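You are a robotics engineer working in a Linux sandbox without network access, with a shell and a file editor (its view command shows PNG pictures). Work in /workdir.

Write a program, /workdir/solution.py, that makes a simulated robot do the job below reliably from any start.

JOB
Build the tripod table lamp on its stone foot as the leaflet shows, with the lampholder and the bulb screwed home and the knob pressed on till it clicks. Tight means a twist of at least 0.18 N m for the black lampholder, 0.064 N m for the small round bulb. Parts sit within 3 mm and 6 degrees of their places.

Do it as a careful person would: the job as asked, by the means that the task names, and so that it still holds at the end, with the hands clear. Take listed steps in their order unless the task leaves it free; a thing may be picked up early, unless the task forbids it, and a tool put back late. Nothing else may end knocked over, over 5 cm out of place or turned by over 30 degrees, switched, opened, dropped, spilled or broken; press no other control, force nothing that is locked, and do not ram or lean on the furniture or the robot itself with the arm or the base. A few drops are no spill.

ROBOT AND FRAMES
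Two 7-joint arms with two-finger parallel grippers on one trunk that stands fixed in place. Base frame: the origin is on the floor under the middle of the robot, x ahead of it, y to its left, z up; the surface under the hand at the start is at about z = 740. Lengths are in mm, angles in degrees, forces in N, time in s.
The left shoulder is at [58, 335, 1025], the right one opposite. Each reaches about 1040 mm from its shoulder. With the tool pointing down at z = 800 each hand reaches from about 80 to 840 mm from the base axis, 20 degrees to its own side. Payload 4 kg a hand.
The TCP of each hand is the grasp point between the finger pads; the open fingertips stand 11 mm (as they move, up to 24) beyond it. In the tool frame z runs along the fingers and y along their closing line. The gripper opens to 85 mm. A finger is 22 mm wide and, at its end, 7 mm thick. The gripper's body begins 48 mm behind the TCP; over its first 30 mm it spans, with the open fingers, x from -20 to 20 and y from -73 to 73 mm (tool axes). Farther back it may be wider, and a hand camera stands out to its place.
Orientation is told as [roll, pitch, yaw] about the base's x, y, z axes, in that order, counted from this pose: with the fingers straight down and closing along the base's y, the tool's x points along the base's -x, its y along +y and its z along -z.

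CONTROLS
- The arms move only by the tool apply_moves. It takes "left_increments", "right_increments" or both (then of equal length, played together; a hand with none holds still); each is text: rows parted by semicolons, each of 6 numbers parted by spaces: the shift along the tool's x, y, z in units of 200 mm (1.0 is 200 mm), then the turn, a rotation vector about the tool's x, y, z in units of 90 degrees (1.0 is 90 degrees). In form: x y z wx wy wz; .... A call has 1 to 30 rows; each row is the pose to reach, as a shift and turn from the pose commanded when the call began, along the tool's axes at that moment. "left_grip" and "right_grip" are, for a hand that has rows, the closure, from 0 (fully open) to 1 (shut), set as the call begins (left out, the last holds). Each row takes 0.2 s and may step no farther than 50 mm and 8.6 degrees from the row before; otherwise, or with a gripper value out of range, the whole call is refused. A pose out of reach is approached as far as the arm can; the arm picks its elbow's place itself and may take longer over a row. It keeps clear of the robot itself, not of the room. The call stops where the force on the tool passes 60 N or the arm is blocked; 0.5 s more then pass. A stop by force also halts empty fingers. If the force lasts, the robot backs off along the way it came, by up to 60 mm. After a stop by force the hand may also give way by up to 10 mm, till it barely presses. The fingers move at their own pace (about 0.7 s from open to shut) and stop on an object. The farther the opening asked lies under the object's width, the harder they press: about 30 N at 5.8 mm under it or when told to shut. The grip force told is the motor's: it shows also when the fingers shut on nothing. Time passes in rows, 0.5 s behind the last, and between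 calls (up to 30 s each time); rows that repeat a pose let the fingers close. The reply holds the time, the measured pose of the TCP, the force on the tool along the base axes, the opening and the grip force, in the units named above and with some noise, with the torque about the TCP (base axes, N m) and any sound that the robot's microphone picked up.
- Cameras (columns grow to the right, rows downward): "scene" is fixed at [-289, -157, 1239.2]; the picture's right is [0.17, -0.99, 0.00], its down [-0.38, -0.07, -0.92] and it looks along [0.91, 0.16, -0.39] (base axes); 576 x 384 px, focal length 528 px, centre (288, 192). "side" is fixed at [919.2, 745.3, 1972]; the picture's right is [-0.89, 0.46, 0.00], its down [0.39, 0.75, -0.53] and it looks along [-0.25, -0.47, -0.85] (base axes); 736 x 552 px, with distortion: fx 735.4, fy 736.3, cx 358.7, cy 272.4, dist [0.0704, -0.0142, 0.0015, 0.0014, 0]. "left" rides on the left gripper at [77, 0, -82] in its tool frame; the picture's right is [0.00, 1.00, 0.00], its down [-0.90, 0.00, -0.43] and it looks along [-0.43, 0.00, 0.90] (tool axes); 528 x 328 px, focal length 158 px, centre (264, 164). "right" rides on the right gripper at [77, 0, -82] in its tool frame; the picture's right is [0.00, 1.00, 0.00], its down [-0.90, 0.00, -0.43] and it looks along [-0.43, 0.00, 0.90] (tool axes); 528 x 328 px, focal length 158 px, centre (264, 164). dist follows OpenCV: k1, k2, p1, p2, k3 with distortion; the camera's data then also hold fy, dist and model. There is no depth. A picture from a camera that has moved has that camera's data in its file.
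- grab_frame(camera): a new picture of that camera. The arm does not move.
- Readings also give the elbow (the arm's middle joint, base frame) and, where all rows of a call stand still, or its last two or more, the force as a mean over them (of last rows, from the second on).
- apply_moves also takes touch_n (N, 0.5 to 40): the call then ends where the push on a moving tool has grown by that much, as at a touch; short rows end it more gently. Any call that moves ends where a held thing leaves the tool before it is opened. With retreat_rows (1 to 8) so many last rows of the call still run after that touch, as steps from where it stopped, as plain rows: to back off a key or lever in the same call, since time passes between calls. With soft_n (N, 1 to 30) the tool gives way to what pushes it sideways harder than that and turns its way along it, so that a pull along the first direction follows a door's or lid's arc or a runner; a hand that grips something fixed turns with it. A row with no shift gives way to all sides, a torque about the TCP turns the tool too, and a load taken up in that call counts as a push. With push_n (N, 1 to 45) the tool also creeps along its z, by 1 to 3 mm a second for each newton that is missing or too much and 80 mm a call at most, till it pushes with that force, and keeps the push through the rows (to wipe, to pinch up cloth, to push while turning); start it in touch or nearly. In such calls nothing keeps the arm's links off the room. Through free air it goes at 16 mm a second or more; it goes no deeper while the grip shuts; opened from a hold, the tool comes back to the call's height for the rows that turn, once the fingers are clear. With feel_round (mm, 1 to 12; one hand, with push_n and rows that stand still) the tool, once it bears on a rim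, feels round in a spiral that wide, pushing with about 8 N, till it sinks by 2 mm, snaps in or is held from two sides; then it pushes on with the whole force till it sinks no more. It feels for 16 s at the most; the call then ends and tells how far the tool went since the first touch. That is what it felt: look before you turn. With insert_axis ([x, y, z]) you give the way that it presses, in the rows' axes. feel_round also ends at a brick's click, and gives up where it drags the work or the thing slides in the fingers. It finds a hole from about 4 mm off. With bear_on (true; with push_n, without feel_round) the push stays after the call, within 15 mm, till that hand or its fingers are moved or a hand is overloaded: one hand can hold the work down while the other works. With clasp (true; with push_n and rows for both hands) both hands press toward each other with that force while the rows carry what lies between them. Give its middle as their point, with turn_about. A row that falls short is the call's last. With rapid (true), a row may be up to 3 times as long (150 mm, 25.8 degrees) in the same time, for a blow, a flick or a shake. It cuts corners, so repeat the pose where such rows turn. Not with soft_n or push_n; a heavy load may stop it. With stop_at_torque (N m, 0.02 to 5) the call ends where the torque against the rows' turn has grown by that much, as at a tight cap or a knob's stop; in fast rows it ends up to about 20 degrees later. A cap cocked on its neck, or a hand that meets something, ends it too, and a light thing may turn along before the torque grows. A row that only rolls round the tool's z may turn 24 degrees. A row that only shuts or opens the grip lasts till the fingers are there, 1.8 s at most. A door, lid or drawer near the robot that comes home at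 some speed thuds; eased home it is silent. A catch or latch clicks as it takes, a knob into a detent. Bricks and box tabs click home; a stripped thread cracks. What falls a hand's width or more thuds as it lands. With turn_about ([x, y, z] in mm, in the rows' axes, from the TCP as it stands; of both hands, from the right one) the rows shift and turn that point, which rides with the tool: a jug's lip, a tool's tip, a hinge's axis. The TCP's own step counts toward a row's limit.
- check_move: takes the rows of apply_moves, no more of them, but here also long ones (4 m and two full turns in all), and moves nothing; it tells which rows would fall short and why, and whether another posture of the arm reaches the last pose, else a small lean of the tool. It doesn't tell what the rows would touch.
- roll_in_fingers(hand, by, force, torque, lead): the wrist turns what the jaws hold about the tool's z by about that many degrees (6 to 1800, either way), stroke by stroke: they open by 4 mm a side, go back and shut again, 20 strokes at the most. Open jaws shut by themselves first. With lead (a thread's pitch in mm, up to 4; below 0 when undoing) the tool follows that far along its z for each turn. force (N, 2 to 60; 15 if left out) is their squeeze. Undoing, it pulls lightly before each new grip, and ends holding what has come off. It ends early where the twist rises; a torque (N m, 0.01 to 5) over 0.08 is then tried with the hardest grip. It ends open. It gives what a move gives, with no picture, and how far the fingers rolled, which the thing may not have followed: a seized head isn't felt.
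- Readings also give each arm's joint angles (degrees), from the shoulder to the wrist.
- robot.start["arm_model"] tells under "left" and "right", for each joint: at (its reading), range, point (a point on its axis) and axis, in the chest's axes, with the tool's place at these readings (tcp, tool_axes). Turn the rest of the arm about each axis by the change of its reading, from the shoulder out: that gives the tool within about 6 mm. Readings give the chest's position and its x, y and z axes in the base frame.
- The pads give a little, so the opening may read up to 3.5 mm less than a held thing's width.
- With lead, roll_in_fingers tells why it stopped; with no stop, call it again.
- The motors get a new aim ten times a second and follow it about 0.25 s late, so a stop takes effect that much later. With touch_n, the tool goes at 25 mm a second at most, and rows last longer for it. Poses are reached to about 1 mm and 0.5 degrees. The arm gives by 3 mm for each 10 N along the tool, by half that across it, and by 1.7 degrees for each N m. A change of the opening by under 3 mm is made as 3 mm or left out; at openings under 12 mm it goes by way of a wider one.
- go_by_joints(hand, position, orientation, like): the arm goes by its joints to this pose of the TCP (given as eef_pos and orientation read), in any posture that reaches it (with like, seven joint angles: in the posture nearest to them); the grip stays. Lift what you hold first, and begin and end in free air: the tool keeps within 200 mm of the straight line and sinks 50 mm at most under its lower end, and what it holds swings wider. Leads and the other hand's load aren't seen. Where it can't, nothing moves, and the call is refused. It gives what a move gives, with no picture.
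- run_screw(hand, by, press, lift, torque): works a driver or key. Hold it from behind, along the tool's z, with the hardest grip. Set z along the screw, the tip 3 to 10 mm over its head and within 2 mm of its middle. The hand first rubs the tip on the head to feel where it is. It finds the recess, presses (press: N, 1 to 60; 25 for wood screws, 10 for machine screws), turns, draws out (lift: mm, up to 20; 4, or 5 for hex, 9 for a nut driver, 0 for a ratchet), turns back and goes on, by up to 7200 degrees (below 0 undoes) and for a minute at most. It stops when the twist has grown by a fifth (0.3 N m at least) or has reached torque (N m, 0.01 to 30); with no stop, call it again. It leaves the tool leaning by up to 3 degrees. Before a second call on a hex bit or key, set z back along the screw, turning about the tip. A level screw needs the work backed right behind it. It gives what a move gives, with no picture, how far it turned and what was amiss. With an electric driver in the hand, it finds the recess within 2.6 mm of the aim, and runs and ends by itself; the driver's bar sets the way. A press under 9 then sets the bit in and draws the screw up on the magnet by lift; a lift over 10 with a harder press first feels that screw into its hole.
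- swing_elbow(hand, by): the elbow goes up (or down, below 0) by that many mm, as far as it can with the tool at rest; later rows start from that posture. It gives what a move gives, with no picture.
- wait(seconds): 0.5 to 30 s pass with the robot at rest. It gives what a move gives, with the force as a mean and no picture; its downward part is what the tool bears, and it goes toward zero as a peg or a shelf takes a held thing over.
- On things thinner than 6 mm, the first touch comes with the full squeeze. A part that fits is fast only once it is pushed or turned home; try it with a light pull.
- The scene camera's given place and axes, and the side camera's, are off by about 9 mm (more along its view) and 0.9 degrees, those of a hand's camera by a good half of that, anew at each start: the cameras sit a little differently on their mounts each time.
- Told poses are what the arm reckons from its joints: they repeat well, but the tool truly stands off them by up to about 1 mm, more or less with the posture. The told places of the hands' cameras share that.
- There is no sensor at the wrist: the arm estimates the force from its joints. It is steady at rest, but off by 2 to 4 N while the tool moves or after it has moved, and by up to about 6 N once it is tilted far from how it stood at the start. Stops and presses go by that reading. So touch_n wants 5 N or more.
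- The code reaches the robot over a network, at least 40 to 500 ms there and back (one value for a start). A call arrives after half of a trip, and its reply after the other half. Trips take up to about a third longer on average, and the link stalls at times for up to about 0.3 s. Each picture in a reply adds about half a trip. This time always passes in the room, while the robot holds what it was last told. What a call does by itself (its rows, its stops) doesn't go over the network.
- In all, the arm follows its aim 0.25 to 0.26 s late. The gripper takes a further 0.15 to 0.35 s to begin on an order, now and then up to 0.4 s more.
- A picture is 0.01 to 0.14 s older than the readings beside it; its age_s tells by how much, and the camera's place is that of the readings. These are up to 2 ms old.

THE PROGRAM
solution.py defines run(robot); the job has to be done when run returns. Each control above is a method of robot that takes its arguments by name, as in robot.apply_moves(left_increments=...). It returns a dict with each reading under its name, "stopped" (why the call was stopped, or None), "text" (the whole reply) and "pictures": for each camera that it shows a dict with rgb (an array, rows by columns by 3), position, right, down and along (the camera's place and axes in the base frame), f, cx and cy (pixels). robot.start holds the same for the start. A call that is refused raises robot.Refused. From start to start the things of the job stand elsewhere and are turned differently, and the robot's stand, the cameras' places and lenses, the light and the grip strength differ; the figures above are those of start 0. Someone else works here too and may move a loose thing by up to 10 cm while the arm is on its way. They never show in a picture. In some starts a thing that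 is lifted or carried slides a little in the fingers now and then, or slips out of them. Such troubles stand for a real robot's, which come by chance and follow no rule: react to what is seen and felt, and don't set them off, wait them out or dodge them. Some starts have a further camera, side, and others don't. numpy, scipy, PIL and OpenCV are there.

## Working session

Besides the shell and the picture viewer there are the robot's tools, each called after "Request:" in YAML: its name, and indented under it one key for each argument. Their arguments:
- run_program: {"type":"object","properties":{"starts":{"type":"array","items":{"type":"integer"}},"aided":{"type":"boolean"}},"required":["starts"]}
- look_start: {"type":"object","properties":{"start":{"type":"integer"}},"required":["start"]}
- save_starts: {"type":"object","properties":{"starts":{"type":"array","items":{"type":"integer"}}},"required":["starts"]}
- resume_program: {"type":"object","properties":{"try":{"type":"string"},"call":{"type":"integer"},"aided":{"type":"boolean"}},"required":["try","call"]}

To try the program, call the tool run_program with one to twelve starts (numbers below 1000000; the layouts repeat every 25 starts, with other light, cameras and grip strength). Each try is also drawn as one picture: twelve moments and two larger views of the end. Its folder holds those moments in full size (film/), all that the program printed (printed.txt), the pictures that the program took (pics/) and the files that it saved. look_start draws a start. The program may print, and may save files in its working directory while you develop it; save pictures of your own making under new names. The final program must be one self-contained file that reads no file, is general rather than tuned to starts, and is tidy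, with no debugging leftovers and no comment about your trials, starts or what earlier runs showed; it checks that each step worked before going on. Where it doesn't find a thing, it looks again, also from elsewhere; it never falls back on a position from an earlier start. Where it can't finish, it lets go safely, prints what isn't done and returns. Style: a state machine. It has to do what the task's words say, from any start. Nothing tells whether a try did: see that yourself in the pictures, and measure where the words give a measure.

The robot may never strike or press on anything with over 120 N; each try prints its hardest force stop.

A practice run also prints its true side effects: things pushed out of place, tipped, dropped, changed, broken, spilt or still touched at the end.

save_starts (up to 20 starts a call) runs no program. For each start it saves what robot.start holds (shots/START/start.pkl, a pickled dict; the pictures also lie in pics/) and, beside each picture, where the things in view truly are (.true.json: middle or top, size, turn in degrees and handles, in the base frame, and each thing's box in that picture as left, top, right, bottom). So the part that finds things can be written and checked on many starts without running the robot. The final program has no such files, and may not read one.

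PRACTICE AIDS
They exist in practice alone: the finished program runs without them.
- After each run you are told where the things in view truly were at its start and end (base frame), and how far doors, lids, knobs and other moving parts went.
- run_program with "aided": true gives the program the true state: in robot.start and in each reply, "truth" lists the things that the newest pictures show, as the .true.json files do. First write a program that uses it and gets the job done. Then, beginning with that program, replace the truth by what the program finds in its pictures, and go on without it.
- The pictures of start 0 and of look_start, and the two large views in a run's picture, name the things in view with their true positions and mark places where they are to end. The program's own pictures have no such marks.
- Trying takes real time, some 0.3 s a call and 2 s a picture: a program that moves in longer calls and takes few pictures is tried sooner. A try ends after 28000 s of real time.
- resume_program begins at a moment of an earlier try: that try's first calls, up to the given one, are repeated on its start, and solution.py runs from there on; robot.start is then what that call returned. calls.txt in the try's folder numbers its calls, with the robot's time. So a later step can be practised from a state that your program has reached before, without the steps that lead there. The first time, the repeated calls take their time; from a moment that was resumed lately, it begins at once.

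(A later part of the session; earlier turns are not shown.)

```bash
cd /workdir; ls; wc -l src/*; cat src/a_base.py src/b_shapes.py
```

```text
build.py
col.py
dev.py
e1.py
e2.py
e3.py
e4.py
f1.py
f2.py
f3.py
fit0.py
g1.py
g2.py
g3.py
g4.py
g5.py
g6.py
g7.py
g8.py
h1.py
h2.py
h3.py
h4.py
h5.py
hooks.py
lg.sh
lib0.py
mock.py
mont.py
pics
runs
shots
show.py
solution.py
src
start0
tmp
truth.py
x1.py
x2.py
x3.py
x4.py
x5.py
  116 src/a_base.py
  337 src/b_shapes.py
  315 src/c_vision.py
  164 src/d_arm.py
  136 src/e_scene.py
  236 src/f_hands.py
 1304 total
"""Builds the tripod table lamp with two arms and their hand cameras.

Lengths are in mm, angles in degrees, forces in N; places are in the base frame.
A tool pose is (position, azimuth, tilt) with a level closing line: the azimuth is
that of the camera's side of the hand, and a tilt above 0 leans the fingers that way.
"""
import copy
import itertools

import cv2
import numpy as np
from scipy.spatial import ConvexHull
from scipy.spatial.transform import Rotation

UP = np.array([0.0, 0.0, 1.0])
EYE = np.eye(3)
TABLE_Z = 740.0


class Trouble(Exception):
    """A step could not be done as planned."""


class Dropped(Trouble):
    """What was held has left the fingers."""


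def wrap(angle):
    return (angle + 180.0) % 360.0 - 180.0


def heading(angle):
    a = np.radians(angle)
    return np.array([np.cos(a), np.sin(a), 0.0])


def bearing(vector):
    return float(np.degrees(np.arctan2(vector[1], vector[0])))


def norm(vector):
    return float(np.linalg.norm(vector))


def unit(vector):
    return vector / (np.linalg.norm(vector, axis=-1, keepdims=True) + 1e-12)


def turn(rotvec):
    return cv2.Rodrigues(np.radians(np.asarray(rotvec, float)))[0]


def turn_of(matrix):
    return Rotation.from_matrix(matrix).as_rotvec(degrees=True)


def tool_axes(azimuth, tilt):
    c, s = np.cos(np.radians(tilt)), np.sin(np.radians(tilt))
    x, z = heading(azimuth) * c + UP * s, heading(azimuth) * s - UP * c
    return np.column_stack([x, np.cross(z, x), z])


class Frame:
    """A rigid placement: origin p and axes R."""

    def __init__(self, p=(0, 0, 0), R=EYE):
        self.p, self.R = np.array(p, float), np.array(R, float)

    def out(self, points):
        return np.asarray(points, float) @ self.R.T + self.p

    def into(self, points):
        return (np.asarray(points, float) - self.p) @ self.R

    def __mul__(self, other):
        return Frame(self.out(other.p), self.R @ other.R)

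    def inverse(self):
        return Frame(-self.p @ self.R, self.R.T)

    def shifted(self, shift):
        return Frame(self.p + shift, self.R)

    @property
    def yaw(self):
        return bearing(self.R[:, 0])

    @property
    def lean(self):
        return float(np.degrees(np.arccos(np.clip(self.R[2, 2], -1, 1))))


def standing(x, y, z, yaw=0.0):
    return Frame((x, y, z), turn((0, 0, yaw)))


def spun(frame, angle):
    return frame * standing(0, 0, 0, angle)


class Pose(Frame):
    """A tool pose with a level closing line."""

    def __init__(self, p, azimuth, tilt):
        super().__init__(p, tool_axes(azimuth, tilt))
        self.azimuth, self.tilt = float(azimuth), float(tilt)

    def shifted(self, shift):
        return Pose(self.p + shift, self.azimuth, self.tilt)

    def at_height(self, z):
        return Pose((self.p[0], self.p[1], z), self.azimuth, self.tilt)

    def toward(self, other, share):
        return Pose(self.p + (other.p - self.p) * share, self.azimuth + (other.azimuth - self.azimuth) * share,
                    self.tilt + (other.tilt - self.tilt) * share)


# ---------------------------------------------------------------- shapes

ANY = np.zeros(3)
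BRIGHT = unit(np.array([1.0, 1.0, 1.0]))
DARK = -BRIGHT
YELLOW = unit(np.array([0.6, 0.2, -0.8]))


def circle(radius, z, count, centre=(0.0, 0.0)):
    a = (np.arange(count) + 0.5) * 2 * np.pi / count
    return np.column_stack([centre[0] + radius * np.cos(a), centre[1] + radius * np.sin(a), np.full(count, float(z))])


def grid(xs, ys, zs):
    return np.array(list(itertools.product(xs, ys, zs)), float)


def between(a, b, count, margin=0.12):
    a, b = np.asarray(a, float), np.asarray(b, float)
    return a + (b - a) * np.linspace(margin, 1 - margin, count)[:, None]


class Solid:
    """A convex body, for hiding and clearance tests."""

    def __init__(self, corners):
        hull = ConvexHull(corners)
        self.corners = hull.points[hull.vertices]
        self.triangles = hull.points[hull.simplices]
        self.planes = np.unique(np.round(hull.equations, 4), axis=0)
        self.middle = self.corners.mean(axis=0)
        self.extent = np.linalg.norm(self.corners - self.middle, axis=1).max()

    def moved(self, frame):
        solid = copy.copy(self)
        solid.corners, solid.triangles, solid.middle = frame.out(self.corners), frame.out(self.triangles), frame.out(self.middle)
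        normals = self.planes[:, :3] @ frame.R.T
        solid.planes = np.column_stack([normals, self.planes[:, 3] - normals @ frame.p])
        return solid

    def distance(self, points):
        return (points @ self.planes[:, :3].T + self.planes[:, 3]).max(axis=-1)

    def hides(self, points, eye, margin):
        start = points @ self.planes[:, :3].T + self.planes[:, 3] - margin
        rate = (eye - points) @ self.planes[:, :3].T
        cross = -start / np.where(np.abs(rate) < 1e-9, 1e-9, rate)
        return np.where(rate < 0, cross, 0).max(axis=1).clip(0) < np.where(rate >= 0, cross, 1).min(axis=1).clip(None, 1)

    def skin(self, spacing):
        points = []
        for a, b, c in self.triangles:
            n = int(np.ceil(max(norm(b - a), norm(c - a), norm(c - b)) / spacing))
            i, j = np.mgrid[:n + 1, :n + 1].reshape(2, -1) / n
            points.append((a + i[:, None] * (b - a) + j[:, None] * (c - a))[i + j < 1.001])
        points = np.vstack([self.corners] + points)
        return points[np.unique(np.round(points / (spacing * 0.7)), axis=0, return_index=True)[1]]


def drum(radius, low, high, centre=(0.0, 0.0)):
    return Solid(np.vstack([circle(radius, low, 16, centre), circle(radius, high, 16, centre)]))


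def slab(outline, half_width):
    """An (x, z) outline drawn out to both sides in y."""
    return Solid([(x, y, z) for x, z in outline for y in (-half_width, half_width)])


class Shape:
    """What a thing looks like: its edges, patches of colour and solids, about the middle of its underside.

    An edge is a function of the eye's place that gives points, their tangents, the way out of the
    thing, and the step in colour from outside to inside where that is known.
    """

    def __init__(self, radius, height):
        self.radius, self.height = radius, height
        self.edges, self.patches, self.solids = [], [], []
        self.cloud = np.zeros((0, 3))

    def solid(self, solid, spacing=5.0):
        self.solids.append(solid)
        self.cloud = np.vstack([self.cloud, solid.skin(spacing)])
        return self

    def patch(self, colour, points, weight=1.0):
        """Points that have this colour, or with a weight below 0 that have not."""
        self.patches.append((colour, np.asarray(points, float), weight))
        return self

    def rim(self, radius, z, step=ANY, faces=1, hole=False, centre=(0.0, 0.0), weight=1.0):
        points = circle(radius, z, int(np.clip(radius * 1.6, 12, 56)), centre)
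        radial = unit(points - (*centre, z))

        def edge(eye):
            seen = np.full(len(points), (eye[2] - z) * faces > 0)
            if not hole:
                toward = np.sum(unit(eye - points) * radial, axis=1)
                seen = seen & ((toward < 0.04) | (toward > 0.25)) if faces > 0 else toward > 0.04
            return points[seen], np.cross(UP, radial[seen]), radial[seen], step
        self.edges.append((edge, weight))
        return self

    def bore(self, radius, low, high):
        """The lower end of a bore, as far as it shows through the upper."""
        points = circle(radius, low, 40)
        radial = unit(points - UP * low)

        def edge(eye):
            through = points + (eye - points) * (high - low) / max(eye[2] - low, 1)
            seen = (np.hypot(through[:, 0], through[:, 1]) < radius - 1) & (eye[2] > high)
            return points[seen], np.cross(UP, radial[seen]), radial[seen], ANY
        self.edges.append((edge, 1.0))
        return self

    def wall(self, radius, low, high, step=ANY, centre=(0.0, 0.0), weight=1.0):
        heights = between([0, 0, low], [0, 0, high], int(np.clip((high - low) / 4, 3, 14)))

        def edge(eye):
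            to_eye = eye[:2] - centre
            steep = norm(to_eye) < max(1.5 * radius, 0.15 * abs(eye[2] - high))
            half = np.degrees(np.arccos(min(1.0, radius / (norm(to_eye) + 1e-9))))
            out = np.repeat([heading(bearing(to_eye) + s * half) for s in (-1, 1)], len(heights), axis=0)
            points = np.tile(heights, (2, 1)) + out * radius + (*centre, 0)
            seen = np.full(len(out), not steep)
            return points[seen], np.tile(UP, (seen.sum(), 1)), out[seen], step
        self.edges.append((edge, weight))
        return self

    def ball(self, radius, z, step=ANY, squash=1.0, within=(-1e3, 1e3), weight=1.0):
        scale = np.array([1, 1, squash])

        def edge(eye):
            to_eye = (eye - UP * z) / scale
            along, share = unit(to_eye), min(0.9, radius / norm(to_eye))
            a = unit(np.cross(along, (0.6, 0.8, 0.001)))
            out = circle(1, 0, 32) @ np.array([a, np.cross(along, a), along])
            points = (out * np.sqrt(1 - share ** 2) + along * share) * radius * scale + UP * z
            seen = (points[:, 2] > within[0]) & (points[:, 2] < within[1])
            return points[seen], unit(np.cross(along, out) * scale)[seen], out[seen], step
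        self.edges.append((edge, weight))
        return self

    def line(self, a, b, faces, step=ANY, count=None, outline=False, weight=1.0):
        """A straight edge between two faces, given by their normals; with outline, only as part of the outline."""
        a, b, faces = np.array(a, float), np.array(b, float), np.array(faces, float)
        points = between(a, b, count or int(np.clip(norm(b - a) / 5, 2, 12)), max(0.1, min(0.3, 3 / norm(b - a))))

        def edge(eye):
            facing = unit(eye - points.mean(axis=0)) @ faces.T
            seen = facing.max() > 0.05 and not (outline and facing.min() > 0.0)
            n = len(points) * bool(seen)
            return points[:n], np.tile(unit(b - a), (n, 1)), np.tile(unit(faces.sum(axis=0)), (n, 1)), step
        self.edges.append((edge, weight))
        return self

    def oblong(self, frame, half_x, half_y, step=ANY, count=None, weight=1.0):
        corners = frame.out([(half_x, half_y, 0), (-half_x, half_y, 0), (-half_x, -half_y, 0), (half_x, -half_y, 0)])
        for a, b in zip(corners, np.roll(corners, -1, axis=0)):
            out = unit((a + b) / 2 - frame.p)
            self.line(a, b, [out + 0.01 * UP, 0.02 * out + 0.1 * UP], step, count, weight=weight)
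        return self

    def include(self, other, frame, colours=1.0):
        """Takes in another shape that stands at this frame."""
        def moved(edge):
            def moved_edge(eye):
                points, tangents, outward, step = edge(frame.into(eye))
                return frame.out(points), tangents @ frame.R.T, outward @ frame.R.T, step
            return moved_edge
        self.edges += [(moved(edge), weight) for edge, weight in other.edges]
        self.patches += [(colour, frame.out(points), weight * colours) for colour, points, weight in other.patches if colours]
        self.solids += [solid.moved(frame) for solid in other.solids]
        return self

    def outline(self, eye):
        found = [(*edge(eye), weight) for edge, weight in self.edges]
        found = [(p, t, o, np.tile(s, (len(p), 1)), np.full(len(p), w)) for p, t, o, s, w in found]
        return [np.concatenate(column) for column in zip(*found)]


FOOT_TOP, ROD_TOP, ROD_RADIUS = 22.0, 170.0, 4.0
SOCKET_OUT, SOCKET_DEPTH, SOCKET_ANGLES = 51.0, 14.0, (60.0, 180.0, 300.0)
SHAFT_OUT, SHAFT_TOP = 46.0, 34.0
BOARD_TOP, RACK_TOP = 18.0, 22.0
LEG_HALF = 5.0
LEG_OUTLINE = np.array([(6, 0), (6, 18), (-35, 99), (-35, 114), (-47, 114), (-47, 98), (-6, 17), (-6, 0)], float)
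RING_RADIUS = 31.0
RACK_SLOTS = {"leg %d" % (i + 1): Frame((20.8, y, 7.8), turn((0, -2.87, 0))) for i, y in enumerate((-42, 0, 42))}
BOARD_SLOTS = {"bulb": Frame((60, 32, 6)), "holder": Frame((0, 32, BOARD_TOP)), "cover": Frame((-60, 32, BOARD_TOP)),
               "knob": Frame((60, -32, BOARD_TOP)), "sleeve": Frame((0, -32, BOARD_TOP)), "bead": Frame((-60, -32, BOARD_TOP))}
TRAYS = {"rack": RACK_SLOTS, "board": BOARD_SLOTS}


def foot_shape():
    s = Shape(70, ROD_TOP).rim(69.5, FOOT_TOP - 2, weight=0.25).rim(69.8, 1.8, faces=-1, weight=0.25).wall(3.66, 30, 150, YELLOW)
    s.wall(3.9, 157, 168)
    for angle in SOCKET_ANGLES:
        s.oblong(standing(*heading(angle)[:2] * SOCKET_OUT, FOOT_TOP, angle), 6.1, 5.1, DARK, 3, 2.0)
    s.patch("stone", np.vstack([circle(63, FOOT_TOP, 16), circle(32, FOOT_TOP, 8)]))
    s.patch("stone", circle(82, 8, 16), -1)
    return s.solid(drum(70, 0, FOOT_TOP), 8).solid(drum(ROD_RADIUS, FOOT_TOP, ROD_TOP), 4)


def leg_shape():
    s = Shape(6, 114)
    corners = np.insert(LEG_OUTLINE, 1, 0, axis=1)
    sides = np.roll(corners, -1, axis=0) - corners
    normals = unit(np.cross((0, 1, 0), sides))
    for k in range(1, 6):
        a, side, normal = corners[k], sides[k], normals[k]
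        for y in (np.array([0, -1.0, 0]), np.array([0, 1.0, 0])):
            s.line(a + y * LEG_HALF, a + side + y * LEG_HALF, [normal, y], outline=k != 3)
        if k in (3, 4):
            s.line(a - (0, LEG_HALF, 0), a + (0, LEG_HALF, 0), [normal, normals[k - 1]], count=4, weight=0.5)
    s.patch("oak", between((0, 0, 18), (-41, 0, 98), 8))
    s.patch("oak", np.vstack([between((0, y, 18), (-41, y, 98), 4) for y in (-21, 21)]), -0.5)
    for piece in ((0, 1, 6, 7), (1, 2, 5, 6), (2, 3, 4, 5)):
        s.solid(slab(LEG_OUTLINE[list(piece)], LEG_HALF), 4)
    return s


def tray_shape(half_x, half_y, top):
    s = Shape(np.hypot(half_x, half_y), top).oblong(standing(0, 0, top), half_x, half_y)
    for weight, out in ((1, -8), (-1, 12)):
        x, y = half_x + out, half_y + out
        s.patch("wood", np.vstack([grid(np.linspace(-x, x, 5), (-y, y), [top]), grid((-x, x), (-y / 2, 0, y / 2), [top])]), weight)
    return s.solid(Solid(grid((-half_x, half_x), (-half_y, half_y), (0, top))), 8)


def round_shape(radius, height, colour, step=ANY):
    s = Shape(radius, height).rim(radius, height, step).rim(radius, 0.5, faces=-1).wall(radius, 0, height)
    s.patch(colour, circle(radius + 7, height / 2, 12), -0.7)
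    return s.solid(drum(radius, 0, height), 4 if radius < 25 else 6)


def shade_shape():
    s = Shape(75, 95).rim(74.6, 94.2, weight=0.4).rim(RING_RADIUS, 93, BRIGHT, hole=True).rim(19.8, 93, DARK, hole=True)
    s.patch("white", circle(25.5, 93, 12), 0.5).patch("navy", circle(71, 85, 20)).patch("navy", circle(105, 45, 20), -0.5)
    s.patch("white", circle(48, 93, 12), -0.3)
    for angle in SOCKET_ANGLES:
        for side in (-1, 1):
            ends = standing(0, 0, 0, angle).out([(x, 1.5 * side, 91.5) for x in (33, 73)])
            s.line(*ends, [heading(angle + 90 * side) + UP, heading(angle + 90 * side) - 0.5 * UP], BRIGHT, weight=0.5)
    for angle in range(0, 360, 20):
        s.solid(Solid([heading(angle + a) * r + UP * z for a in (0, 20) for r in (73, 75.5) for z in (0, 95)]), 8)
    return s.solid(drum(RING_RADIUS, 82, 93), 8)


def leaflet_shape():
    """The leaflet stands on its lower edge, along y, and leans back toward -x."""
    def face(along, up):
        return np.array([(-u * 0.5, a, u * 0.866) for a in along for u in up])
    s = Shape(230, 265)
    s.patch("white", np.vstack([face(np.linspace(-200, 200, 11), [9]), face((-200, 200), (50, 100, 150, 200, 250))]))
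    s.patch("white", np.vstack([grid([14], np.linspace(-200, 200, 11), [0]), face((-226, 226), (15, 50, 100))]), -1)
    s.line((0, -210, 0), (0, 210, 0), [(1, 0, 0.5), (1, 0, -0.5)], BRIGHT)
    for y in (-1, 1):
        s.line((0, 210 * y, 0), (-152, 210 * y, 264), [(0.87, 0, 0.5), (-0.87, y, -0.5)], BRIGHT)
    return s.solid(slab([(0, 0), (-153, 265), (-193, 0)], 210), 12)


def make_shapes():
    shapes = {"foot": foot_shape(), "leg": leg_shape(), "shade": shade_shape(), "leaflet": leaflet_shape(),
              "board": tray_shape(90, 62.5, BOARD_TOP), "rack": tray_shape(42.5, 62.5, RACK_TOP)}
    shapes["collar"] = round_shape(20.2, 15.8, "brass").rim(4.6, 15.2, DARK, hole=True, weight=3).patch("brass", circle(13, 16, 12))
    shapes["collar"].patch("brass", circle(0.5, 16, 2), -0.2)
    shapes["cup"] = round_shape(30.9, 12.1, "brass").rim(4.8, 1.8, -YELLOW, hole=True, weight=4).patch("brass", circle(26, 11, 16))
    shapes["cup"].patch("brass", circle(13, 3, 6), 0.3)
    shapes["tube"] = Shape(28, 92).rim(28, 91.7, BRIGHT).rim(25, 91.7, DARK, hole=True).wall(28, 5, 92).rim(28, 0, faces=-1)
    shapes["tube"].bore(25, 0, 92)
    shapes["tube"].patch("white", circle(26.3, 92, 20)).patch("white", circle(16, 92, 8), -0.4)
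    shapes["tube"].patch("opal", circle(12, 50, 8), 0.5).patch("opal", circle(70, 45, 12), -0.5).solid(drum(28, 0, 92), 6)
    shapes["knob"] = round_shape(10.9, 14.2, "black", DARK).patch("black", circle(5, 16, 6))
    shapes["holder"] = round_shape(12.7, 34, "black").patch("black", np.vstack([circle(10, 34, 8), circle(4, 15, 4)]))
    shapes["sleeve"] = round_shape(7.2, 15.7, "brass").rim(4.5, 16, DARK, hole=True).patch("brass", circle(6, 15, 8))
    shapes["cover"] = round_shape(16.5, 32, "cream", BRIGHT).rim(13.7, 32, DARK, hole=True).patch("cream", circle(15, 32, 12))
    shapes["bead"] = Shape(13, 16).ball(12.9, 8.4, ANY, 0.75, (0, 16)).rim(4.5, 16, DARK, hole=True)
    shapes["bead"].patch("walnut", circle(9, 14, 10)).patch("walnut", circle(19, 8, 12), -0.7).solid(drum(13, 0, 16), 4)
    shapes["bulb"] = Shape(20, 67).ball(20, 47, BRIGHT, 1.0, (36, 70)).patch("white", circle(11, 50, 10))
    shapes["bulb"].patch("white", circle(31, 47, 12), -0.7).solid(drum(7, 0, 28), 4)
    shapes["bulb"].solid(Solid(np.vstack([circle(r, z, 14) for r, z in ((8, 22), (18, 38), (20, 47), (17, 58), (7, 66))])), 4)
    shapes["shaft"] = Shape(3, 12).rim(3, SHAFT_TOP, centre=(SHAFT_OUT, 0)).wall(3, FOOT_TOP, SHAFT_TOP, centre=(SHAFT_OUT, 0))
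    return shapes


SHAPES = make_shapes()


# ---------------------------------------------------------------- the hand

PAD_HALF, PAD_LENGTH, PAD_THICK = 11.0, 37.5, 7.0
CAMERA_MOUNT = Frame((77, 0, -81.5), np.array([[0, 1, 0], [-0.9026, 0, -0.4305], [-0.4305, 0, 0.9026]]).T)
HAND_BODY = [Solid(grid((-20, 20), (-40, 40), (-80, -50))), drum(42, -140, -78), drum(52, -360, -140),
             Solid(grid((48, 108), (-25, 25), (-122, -70))), Solid(grid((-60, 95), (-48, 48), (-200, -120)))]
HANDS = {}


def finger_tip(opening):
    """How far the fingertips stand beyond the TCP."""
    return 10.8 + 0.94 * (np.sqrt(57.1 ** 2 - (opening / 2 - 4.9) ** 2) - 43.0)


def finger_solids(opening):
    key = int(round(opening))
    if key not in HANDS:
        y, tip, shut = key / 2, finger_tip(key), 1 - key / 85
        pieces = [(PAD_HALF, [(y, tip), (y + PAD_THICK, tip), (y + PAD_THICK, tip - 40), (y, tip - 40)]),
                  (8.5, [(y + 6, tip - 4), (y + 13, tip - 9), (y + 16, tip - 40), (y + 6, tip - 40)]),
                  (14.0, [(y + 1.5, tip - 38), (y + 15, tip - 36), (y + 32, tip - 46), (y + 32, tip - 58), (y + 1.5, tip - 52)]),
                  (19.5, [(y + 1.5, tip - 52), (y + 30, tip - 52), (70 - 7 * shut, -88 + 26 * shut), (40, -95), (7, -78)])]
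        HANDS[key] = [Solid([(x, side * a, b) for a, b in outline for x in (-half, half)])
                      for half, outline in pieces for side in (-1, 1)]
    return HANDS[key]


def pads_shape(opening):
    """The edges of the finger pads that stand out against the table."""
    s, tip = Shape(0, 0), finger_tip(opening)
    for side in (-1, 1):
        inner = side * opening / 2
        s.line((PAD_HALF, inner, tip), (-PAD_HALF, inner, tip), [(0, -side, 0), (0, 0, 1)], DARK, 6)
        s.line((-PAD_HALF, inner, tip), (-PAD_HALF, inner, tip - PAD_LENGTH), [(0, -side, 0), (-1, 0, 0)], DARK, 8)
    return s


def hand_solids(opening):
    return finger_solids(opening) + HAND_BODY


def hand_skin(opening):
    key = ("skin", int(round(opening / 5)) * 5)
    if key not in HANDS:
        HANDS[key] = np.vstack([s.skin(8) for s in finger_solids(key[1])] + [s.skin(18) for s in HAND_BODY])
    return HANDS[key]
```

```bash
cd /workdir; cat src/c_vision.py
```

```text
# ---------------------------------------------------------------- seeing

def band(values, low, high, soft):
    return np.clip(np.minimum(values - low, high - values) / soft + 0.5, 0, 1)


# Each colour is a range of lightness, redness and yellowness: logarithms, counted from the table's wood.
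COLOURS = {
    "table": ((-0.55, 0.4), (-0.04, 0.04), (-0.08, 0.12)),
    "stone": ((-0.5, 0.3), (-0.14, -0.02), (-0.27, -0.09)),
    "wood": ((-0.85, -0.24), (0.005, 0.11), (-0.07, 0.11)),
    "oak": ((-0.9, 0.25), (0.04, 0.2), (0.09, 0.42)),
    "brass": ((-1.2, 1.0), (-0.1, 0.3), (0.24, 2.0)),
    "navy": ((-3.0, -0.35), (-0.4, 0.0), (-2.0, -0.21)),
    "white": ((-0.08, 1.0), (-0.13, 0.02), (-0.3, -0.07)),
    "opal": ((-1.0, 1.0), (-0.13, 0.0), (-0.28, -0.07)),
    "black": ((-4.0, -0.7), (-0.2, 0.06), (-0.4, -0.05)),
    "cream": ((-0.22, 0.6), (-0.08, 0.04), (-0.13, 0.1)),
    "walnut": ((-1.3, -0.1), (0.11, 0.5), (0.03, 0.33)),
}


class Thing:
    """A thing of the job and where it was last seen."""

    def __init__(self, name, frame, shape=None, members=()):
        self.name, self.frame, self.members = name, frame, {name, *members}
        self.shape = shape or SHAPES[name.split()[0]]

    def at(self, frame):
        return Thing(self.name, frame, self.shape, self.members)

    @property
    def cloud(self):
        return self.frame.out(self.shape.cloud)


class Mount:
    """How a hand's camera truly sits on its tool, and how far its focal length is off."""

    def __init__(self):
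        self.offset = np.zeros(7)
        self.known = self.fitted = False

    @property
    def frame(self):
        return CAMERA_MOUNT * Frame(self.offset[:3], turn(self.offset[3:6]))


class View:
    """A picture of a hand's camera, with the tool's pose at that time."""

    def __init__(self, picture, mount, tool, opening):
        self.mount, self.tool, self.opening = mount, tool, opening
        self.focal, self.centre = picture["f"], np.array([picture["cx"], picture["cy"]]) - 0.5
        self.image = cv2.GaussianBlur(np.asarray(picture["rgb"], np.float32), (0, 0), 0.6)
        self.size = np.array(self.image.shape[1::-1])
        self.maps = {}
        self.tones = self.relative_tones()

    def relative_tones(self):
        logs = np.log(self.image + 4)
        tones = np.dstack([logs.mean(axis=2), logs[..., 0] - logs[..., 1], logs[..., :2].mean(axis=2) - logs[..., 2]])
        upper = tones[:self.size[1] * 3 // 5].reshape(-1, 3)
        lit = upper[upper[:, 0] > np.percentile(upper[:, 0], 35)]
        wooden = lit[lit[:, 2] > np.percentile(lit[:, 2], 90) - 0.12]
        return tones - np.median(wooden, axis=0) + (0.05, 0, 0)

    @property
    def camera(self):
        return self.tool * self.mount.frame

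    def project(self, points):
        """Pixels and depths of points in the base frame."""
        local = self.camera.into(points)
        depth = local[..., 2]
        return local[..., :2] / np.maximum(depth, 3)[..., None] * (self.focal + self.mount.offset[6]) + self.centre, depth

    def inside(self, pixels, depth, border=3):
        return np.all((pixels > border) & (pixels < self.size - 1 - border), axis=-1) & (depth > 25)

    def colour(self, name):
        if name not in self.maps:
            bands = [band(self.tones[..., i], *COLOURS[name][i], soft) for i, soft in enumerate((0.2, 0.04, 0.06))]
            self.maps[name] = np.prod(bands, axis=0)
            if name == "brass":
                self.maps[name] = np.maximum(self.maps[name], band(self.tones[..., 0], 0.42, 2, 0.1) * (self.tones[..., 2] > -0.12))
        return self.maps[name]

    def clear(self):
        """Where the picture is not covered by the hand."""
        if "clear" not in self.maps:
            mask = np.ones(self.image.shape[:2], np.uint8)
            for solid in finger_solids(self.opening) + HAND_BODY[:1]:
                pixels = self.project(self.tool.out(solid.corners))[0].clip(-3000, 3000)
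                cv2.fillConvexPoly(mask, cv2.convexHull(pixels.astype(np.int32)), 0)
            self.maps["clear"] = cv2.erode(mask, np.ones((3, 3), np.uint8), iterations=2 if self.mount.known else 7)
        return self.maps["clear"]

    def sample(self, name, points):
        """The share of a colour at these points, and whether they are in view."""
        pixels, depth = self.project(points)
        u, v = np.moveaxis(np.round(pixels.clip(0, self.size - 1)).astype(int), -1, 0)
        return self.colour(name)[v, u], self.inside(pixels, depth) & (self.clear()[v, u] > 0)

    def hidden(self, points, others):
        eye = self.camera.p
        hidden = np.zeros(len(points), bool)
        for solid in finger_solids(self.opening) + HAND_BODY[:1]:
            hidden |= solid.hides(self.tool.into(points), self.tool.into(eye), 1.5 if self.mount.known else 5)
        for other in others:
            local, local_eye = other.frame.into(points), other.frame.into(eye)
            rays = unit(local - local_eye)
            for solid in other.shape.solids:
                near = np.linalg.norm(np.cross(rays, solid.middle - local_eye), axis=1) < solid.extent + 2
                if near.any():
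                    hidden[near] |= solid.hides(local[near], local_eye, 1.0) & (solid.distance(local[near]) > 1.2)
        return hidden

    def edges(self, thing, reach, others=()):
        """Looks for a thing's edges near where they should be.

        Gives the model's points, their normals in the picture, how far along these the edges lie, their strength and weight.
        """
        frame = thing.frame
        points, tangents, outward, steps, weights = thing.shape.outline(frame.into(self.camera.p))
        points, tangents, outward = frame.out(points), tangents @ frame.R.T, outward @ frame.R.T
        pixels, depth = self.project(points)
        along = self.project(points + tangents * 0.5)[0] - pixels
        keep = self.inside(pixels, depth) & (np.linalg.norm(along, axis=1) > 0.1 * self.focal / np.maximum(depth, 1))
        if thing.name != "pads":
            keep &= ~self.hidden(points, [thing] + [other for other in others if other.name not in thing.members])
        if not keep.any():
            return np.zeros((0, 3)), np.zeros((0, 2)), np.zeros(0), np.zeros(0), np.zeros(0)
        points, pixels, along, outward, steps = points[keep], pixels[keep], unit(along[keep]), outward[keep], steps[keep]
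        normals = along[:, ::-1] * (1, -1)
        normals *= np.where(np.sum((self.project(points + outward * 0.5)[0] - pixels) * normals, axis=1) < 0, -1, 1)[:, None]
        offsets = np.arange(-reach - 1, reach + 1.01, 0.25)
        profile = 0
        for slide in (-0.7, 0, 0.7):
            at = (pixels[:, None] + normals[:, None] * offsets[:, None] + along[:, None] * slide).astype(np.float32)
            profile = profile + cv2.remap(self.image, at[..., 0], at[..., 1], cv2.INTER_CUBIC, borderMode=cv2.BORDER_REPLICATE) / 3
        change, offsets = profile[:, :-4] - profile[:, 4:], offsets[2:-2]
        size = np.linalg.norm(change, axis=2)
        agree = np.einsum("nkc,nc->nk", change, steps) / (size + 1e-6)
        size = size * np.where(steps.any(axis=1)[:, None], np.clip(0.3 + 2 * agree, 0.15, 1), 1)
        peaks = (size[:, 1:-1] >= size[:, 2:]) & (size[:, 1:-1] > size[:, :-2])
        merit = peaks * size[:, 1:-1] ** 0.7 * np.exp(-0.5 * (offsets[1:-1] / reach) ** 2)
        rows, best = np.arange(len(points)), merit.argmax(axis=1) + 1
        before, peak, after = size[rows, best - 1], size[rows, best], size[rows, best + 1]
        shift = offsets[best] + 0.125 * (before - after) / np.minimum(before - 2 * peak + after, -1e-6)
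        found = merit.max(axis=1) > 0
        return points, normals, np.where(found, shift, 0), np.where(found, peak, 0), weights[keep]

    def pulls(self, points, normals):
        """How far each edge moves along its normal in the picture for a shift of its point, and for the focal length."""
        camera = self.camera
        local = camera.into(points)
        across = np.sum(local[:, :2] * normals, axis=1) / local[:, 2]
        return (np.column_stack([normals, -across]) * (self.focal / local[:, 2:])) @ camera.R.T, across


ON_TABLE = (30, 30, 0, 0, 0, 0)
ON_TABLE_TURNING = (30, 30, 0, 0, 0, 30)
MOUNT_SPREAD = np.array([3.5, 3.5, 7, 0.5, 0.5, 0.5, 0.8])
EDGE_NOISE = 0.45


def fit(views, freedom, reaches, others=(), axes=EYE, mounts=(), pivot=None):
    """Moves things until their edges lie on those in the pictures.

    freedom maps each thing to the spread of its shift along, and turn about, the given axes.
    The mounts that are named are adjusted too, and then the finger pads count as well.
    """
    things, mounts = list(freedom), list(mounts)
    spread = np.concatenate([np.array(freedom[t], float) for t in things] + [MOUNT_SPREAD for _ in mounts]
                            + [np.full(3, 0.35 if mounts else 0.0) for _ in views])
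    state = np.zeros(len(spread))
    first_mount, first_view = 6 * len(things), 6 * len(things) + 7 * len(mounts)
    for k, mount in enumerate(mounts):
        state[first_mount + 7 * k:first_mount + 7 * k + 7] = mount.offset
    centres = [t.frame.p.copy() if pivot is None else t.frame.out(pivot) for t in things]
    free = spread > 0
    for reach in reaches:
        blocks, misses, weights = [], [], []
        for v, view in enumerate(views):
            pads = [Thing("pads", view.tool, pads_shape(view.opening))] if view.mount in mounts and view.opening > 40 else []
            for k, thing in enumerate(things + pads):
                points, normals, shift, strength, trust = view.edges(thing, reach, others)
                pull, across = view.pulls(points, normals)
                block = np.zeros((len(points), len(spread)))
                if k < len(things):
                    block[:, 6 * k:6 * k + 6] = np.hstack([pull @ axes, np.radians(np.cross(points - centres[k], pull)) @ axes])
                    block[:, first_view + 3 * v:first_view + 3 * v + 3] = -pull
                    shift = shift + pull @ state[first_view + 3 * v:first_view + 3 * v + 3]
                if view.mount in mounts:
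                    camera, m = view.camera, first_mount + 7 * mounts.index(view.mount)
                    swing = np.radians(np.cross(points - camera.p, pull))
                    block[:, m:m + 7] = np.column_stack([-pull @ camera.R, -swing @ camera.R, across])
                blocks.append(block)
                misses.append(shift)
                weights.append(trust * np.clip((strength - 2) / 14, 0, 1) / EDGE_NOISE ** 2)
        if not blocks:
            return
        block, miss, weight = np.vstack(blocks)[:, free], np.concatenate(misses), np.concatenate(weights)
        move, prior = np.zeros(free.sum()), 1 / spread[free] ** 2
        for _ in range(6):
            robust = weight / (1 + ((miss - block @ move) / max(0.35, reach / 4)) ** 2)
            move = np.linalg.solve(block.T @ (block * robust[:, None]) + np.diag(prior), block.T @ (robust * miss) - prior * state[free])
        step = np.zeros(len(spread))
        step[free] = move
        state += step
        for k, thing in enumerate(things):
            shift, spin = axes @ step[6 * k:6 * k + 3], turn(axes @ step[6 * k + 3:6 * k + 6])
            thing.frame = Frame(centres[k] + shift + spin @ (thing.frame.p - centres[k]), spin @ thing.frame.R)
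            centres[k] = centres[k] + shift
        for k, mount in enumerate(mounts):
            mount.offset = state[first_mount + 7 * k:first_mount + 7 * k + 7].copy()


def seat_camera(views):
    """A first fit of one camera's mount: to the fingers, which alone stay the same in all its pictures."""
    view = copy.copy(views[0])
    view.image = np.percentile([v.image for v in views], 60, axis=0).astype(np.float32)
    tries = []
    for along in (0, -9, 9):
        view.mount.offset = np.r_[0, 0, along, np.zeros(4)]
        fit([view], {}, (12, 8, 5, 3, 2), mounts=[view.mount])
        tries.append((support([view], Thing("pads", view.tool, pads_shape(view.opening)))[0], view.mount.offset))
    view.mount.offset = max(tries, key=lambda entry: entry[0])[1]
    view.mount.known = True


def support(views, thing, others=(), slack=1.0):
    """The share of a thing's edges that the pictures show where they should be, and how many were in view."""
    hits = []
    for view in views:
        _, _, shift, strength, _ = view.edges(thing, slack + 0.5, others)
        hits.append((np.abs(shift) < slack) * np.clip((strength - 4) / 5, 0, 1))
    hits = np.concatenate(hits)
    return (float(hits.mean()) if len(hits) else 0.0), len(hits)


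def likeness(views, shape, places, axes=EYE, patches=None):
    """How well the colours in the pictures agree with the shape standing at each of these places."""
    score, scale = np.zeros(len(places)), 0.0
    for colour, points, weight in patches or shape.patches:
        at = places[:, None] + points @ axes.T
        total, count = np.zeros(len(places)), np.zeros(len(places))
        for view in views:
            share, seen = view.sample(colour, at)
            trust = seen * np.minimum(1.0, 400 / np.linalg.norm(places - view.camera.p, axis=1))[:, None] ** 3
            total += (share * trust).sum(axis=1)
            count += trust.sum(axis=1)
        score += weight * total / (count + 0.12 * len(points))
        scale += max(weight, 0)
    return score / scale


def scan(views, shape, places, turns, count=3):
    """The likeliest frames of a shape among these places and turns, by colour."""
    rough_patches = [(colour, points[::max(1, len(points) // 4)], weight) for colour, points, weight in shape.patches[:2]]
    found = []
    for axes in turns:
        rough = likeness(views, shape, places, axes, rough_patches)
        likely = places[np.argsort(-rough)[:300 + 3000 // len(turns)]]
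        scores = likeness(views, shape, likely, axes)
        found += [(scores[i], likely[i], axes) for i in np.argsort(-scores)[:200]]
    best = []
    for _, place, axes in sorted(found, key=lambda entry: -entry[0]):
        if all(norm(place - other.p) > 0.5 * max(shape.radius, 15) for other in best):
            best.append(Frame(place, axes))
            if len(best) == count:
                break
    return best


def yaws(angles):
    return [turn((0, 0, angle)) for angle in angles]


def lightness(views, points):
    """The mean lightness that the pictures show at these points."""
    total, count = 0.0, 1e-6
    for view in views:
        pixels, depth = view.project(points)
        u, v = np.moveaxis(np.round(pixels.clip(0, view.size - 1)).astype(int), -1, 0)
        trust = view.inside(pixels, depth) * view.clear()[v, u] / np.maximum(depth, 100) ** 2 * 1e5
        total, count = total + view.tones[v, u, 0] * trust, count + trust
    return total / count


def turn_by_marks(views, thing, radii, z, sign):
    """Turns a thing so that its three marks lie where the pictures are lightest (sign 1) or darkest (sign -1)."""
    angles = np.arange(-60, 60, 1.5)
    marks = np.array([[heading(angle + mark) * r + UP * z for mark in SOCKET_ANGLES for r in radii] for angle in angles])
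    thing.frame = spun(thing.frame, angles[np.argmax(sign * lightness(views, thing.frame.out(marks)).mean(axis=1))])


def turn_by_shaft(views, foot):
    """Turns the foot by thirds till its shaft is where the pictures show one; tells whether that was plain to see."""
    frames = [spun(foot.frame, angle) for angle in (0, 120, 240)]
    strengths = [np.concatenate([view.edges(Thing("shaft", frame), 1.5, [foot])[3] for view in views]) for frame in frames]
    marks = np.array([np.median(strength) if len(strength) else 0.0 for strength in strengths])
    foot.frame = frames[marks.argmax()]
    log("shaft", marks)  #dbg
    return marks.max() > 1.8 * np.median(marks) + 1


def area(centre, half, spacing, z):
    steps = np.arange(-(half // spacing), half // spacing + 1) * spacing
    x, y = np.meshgrid(centre[0] + steps, centre[1] + steps)
    return np.column_stack([x.ravel(), y.ravel(), np.full(x.size, float(z))])
```

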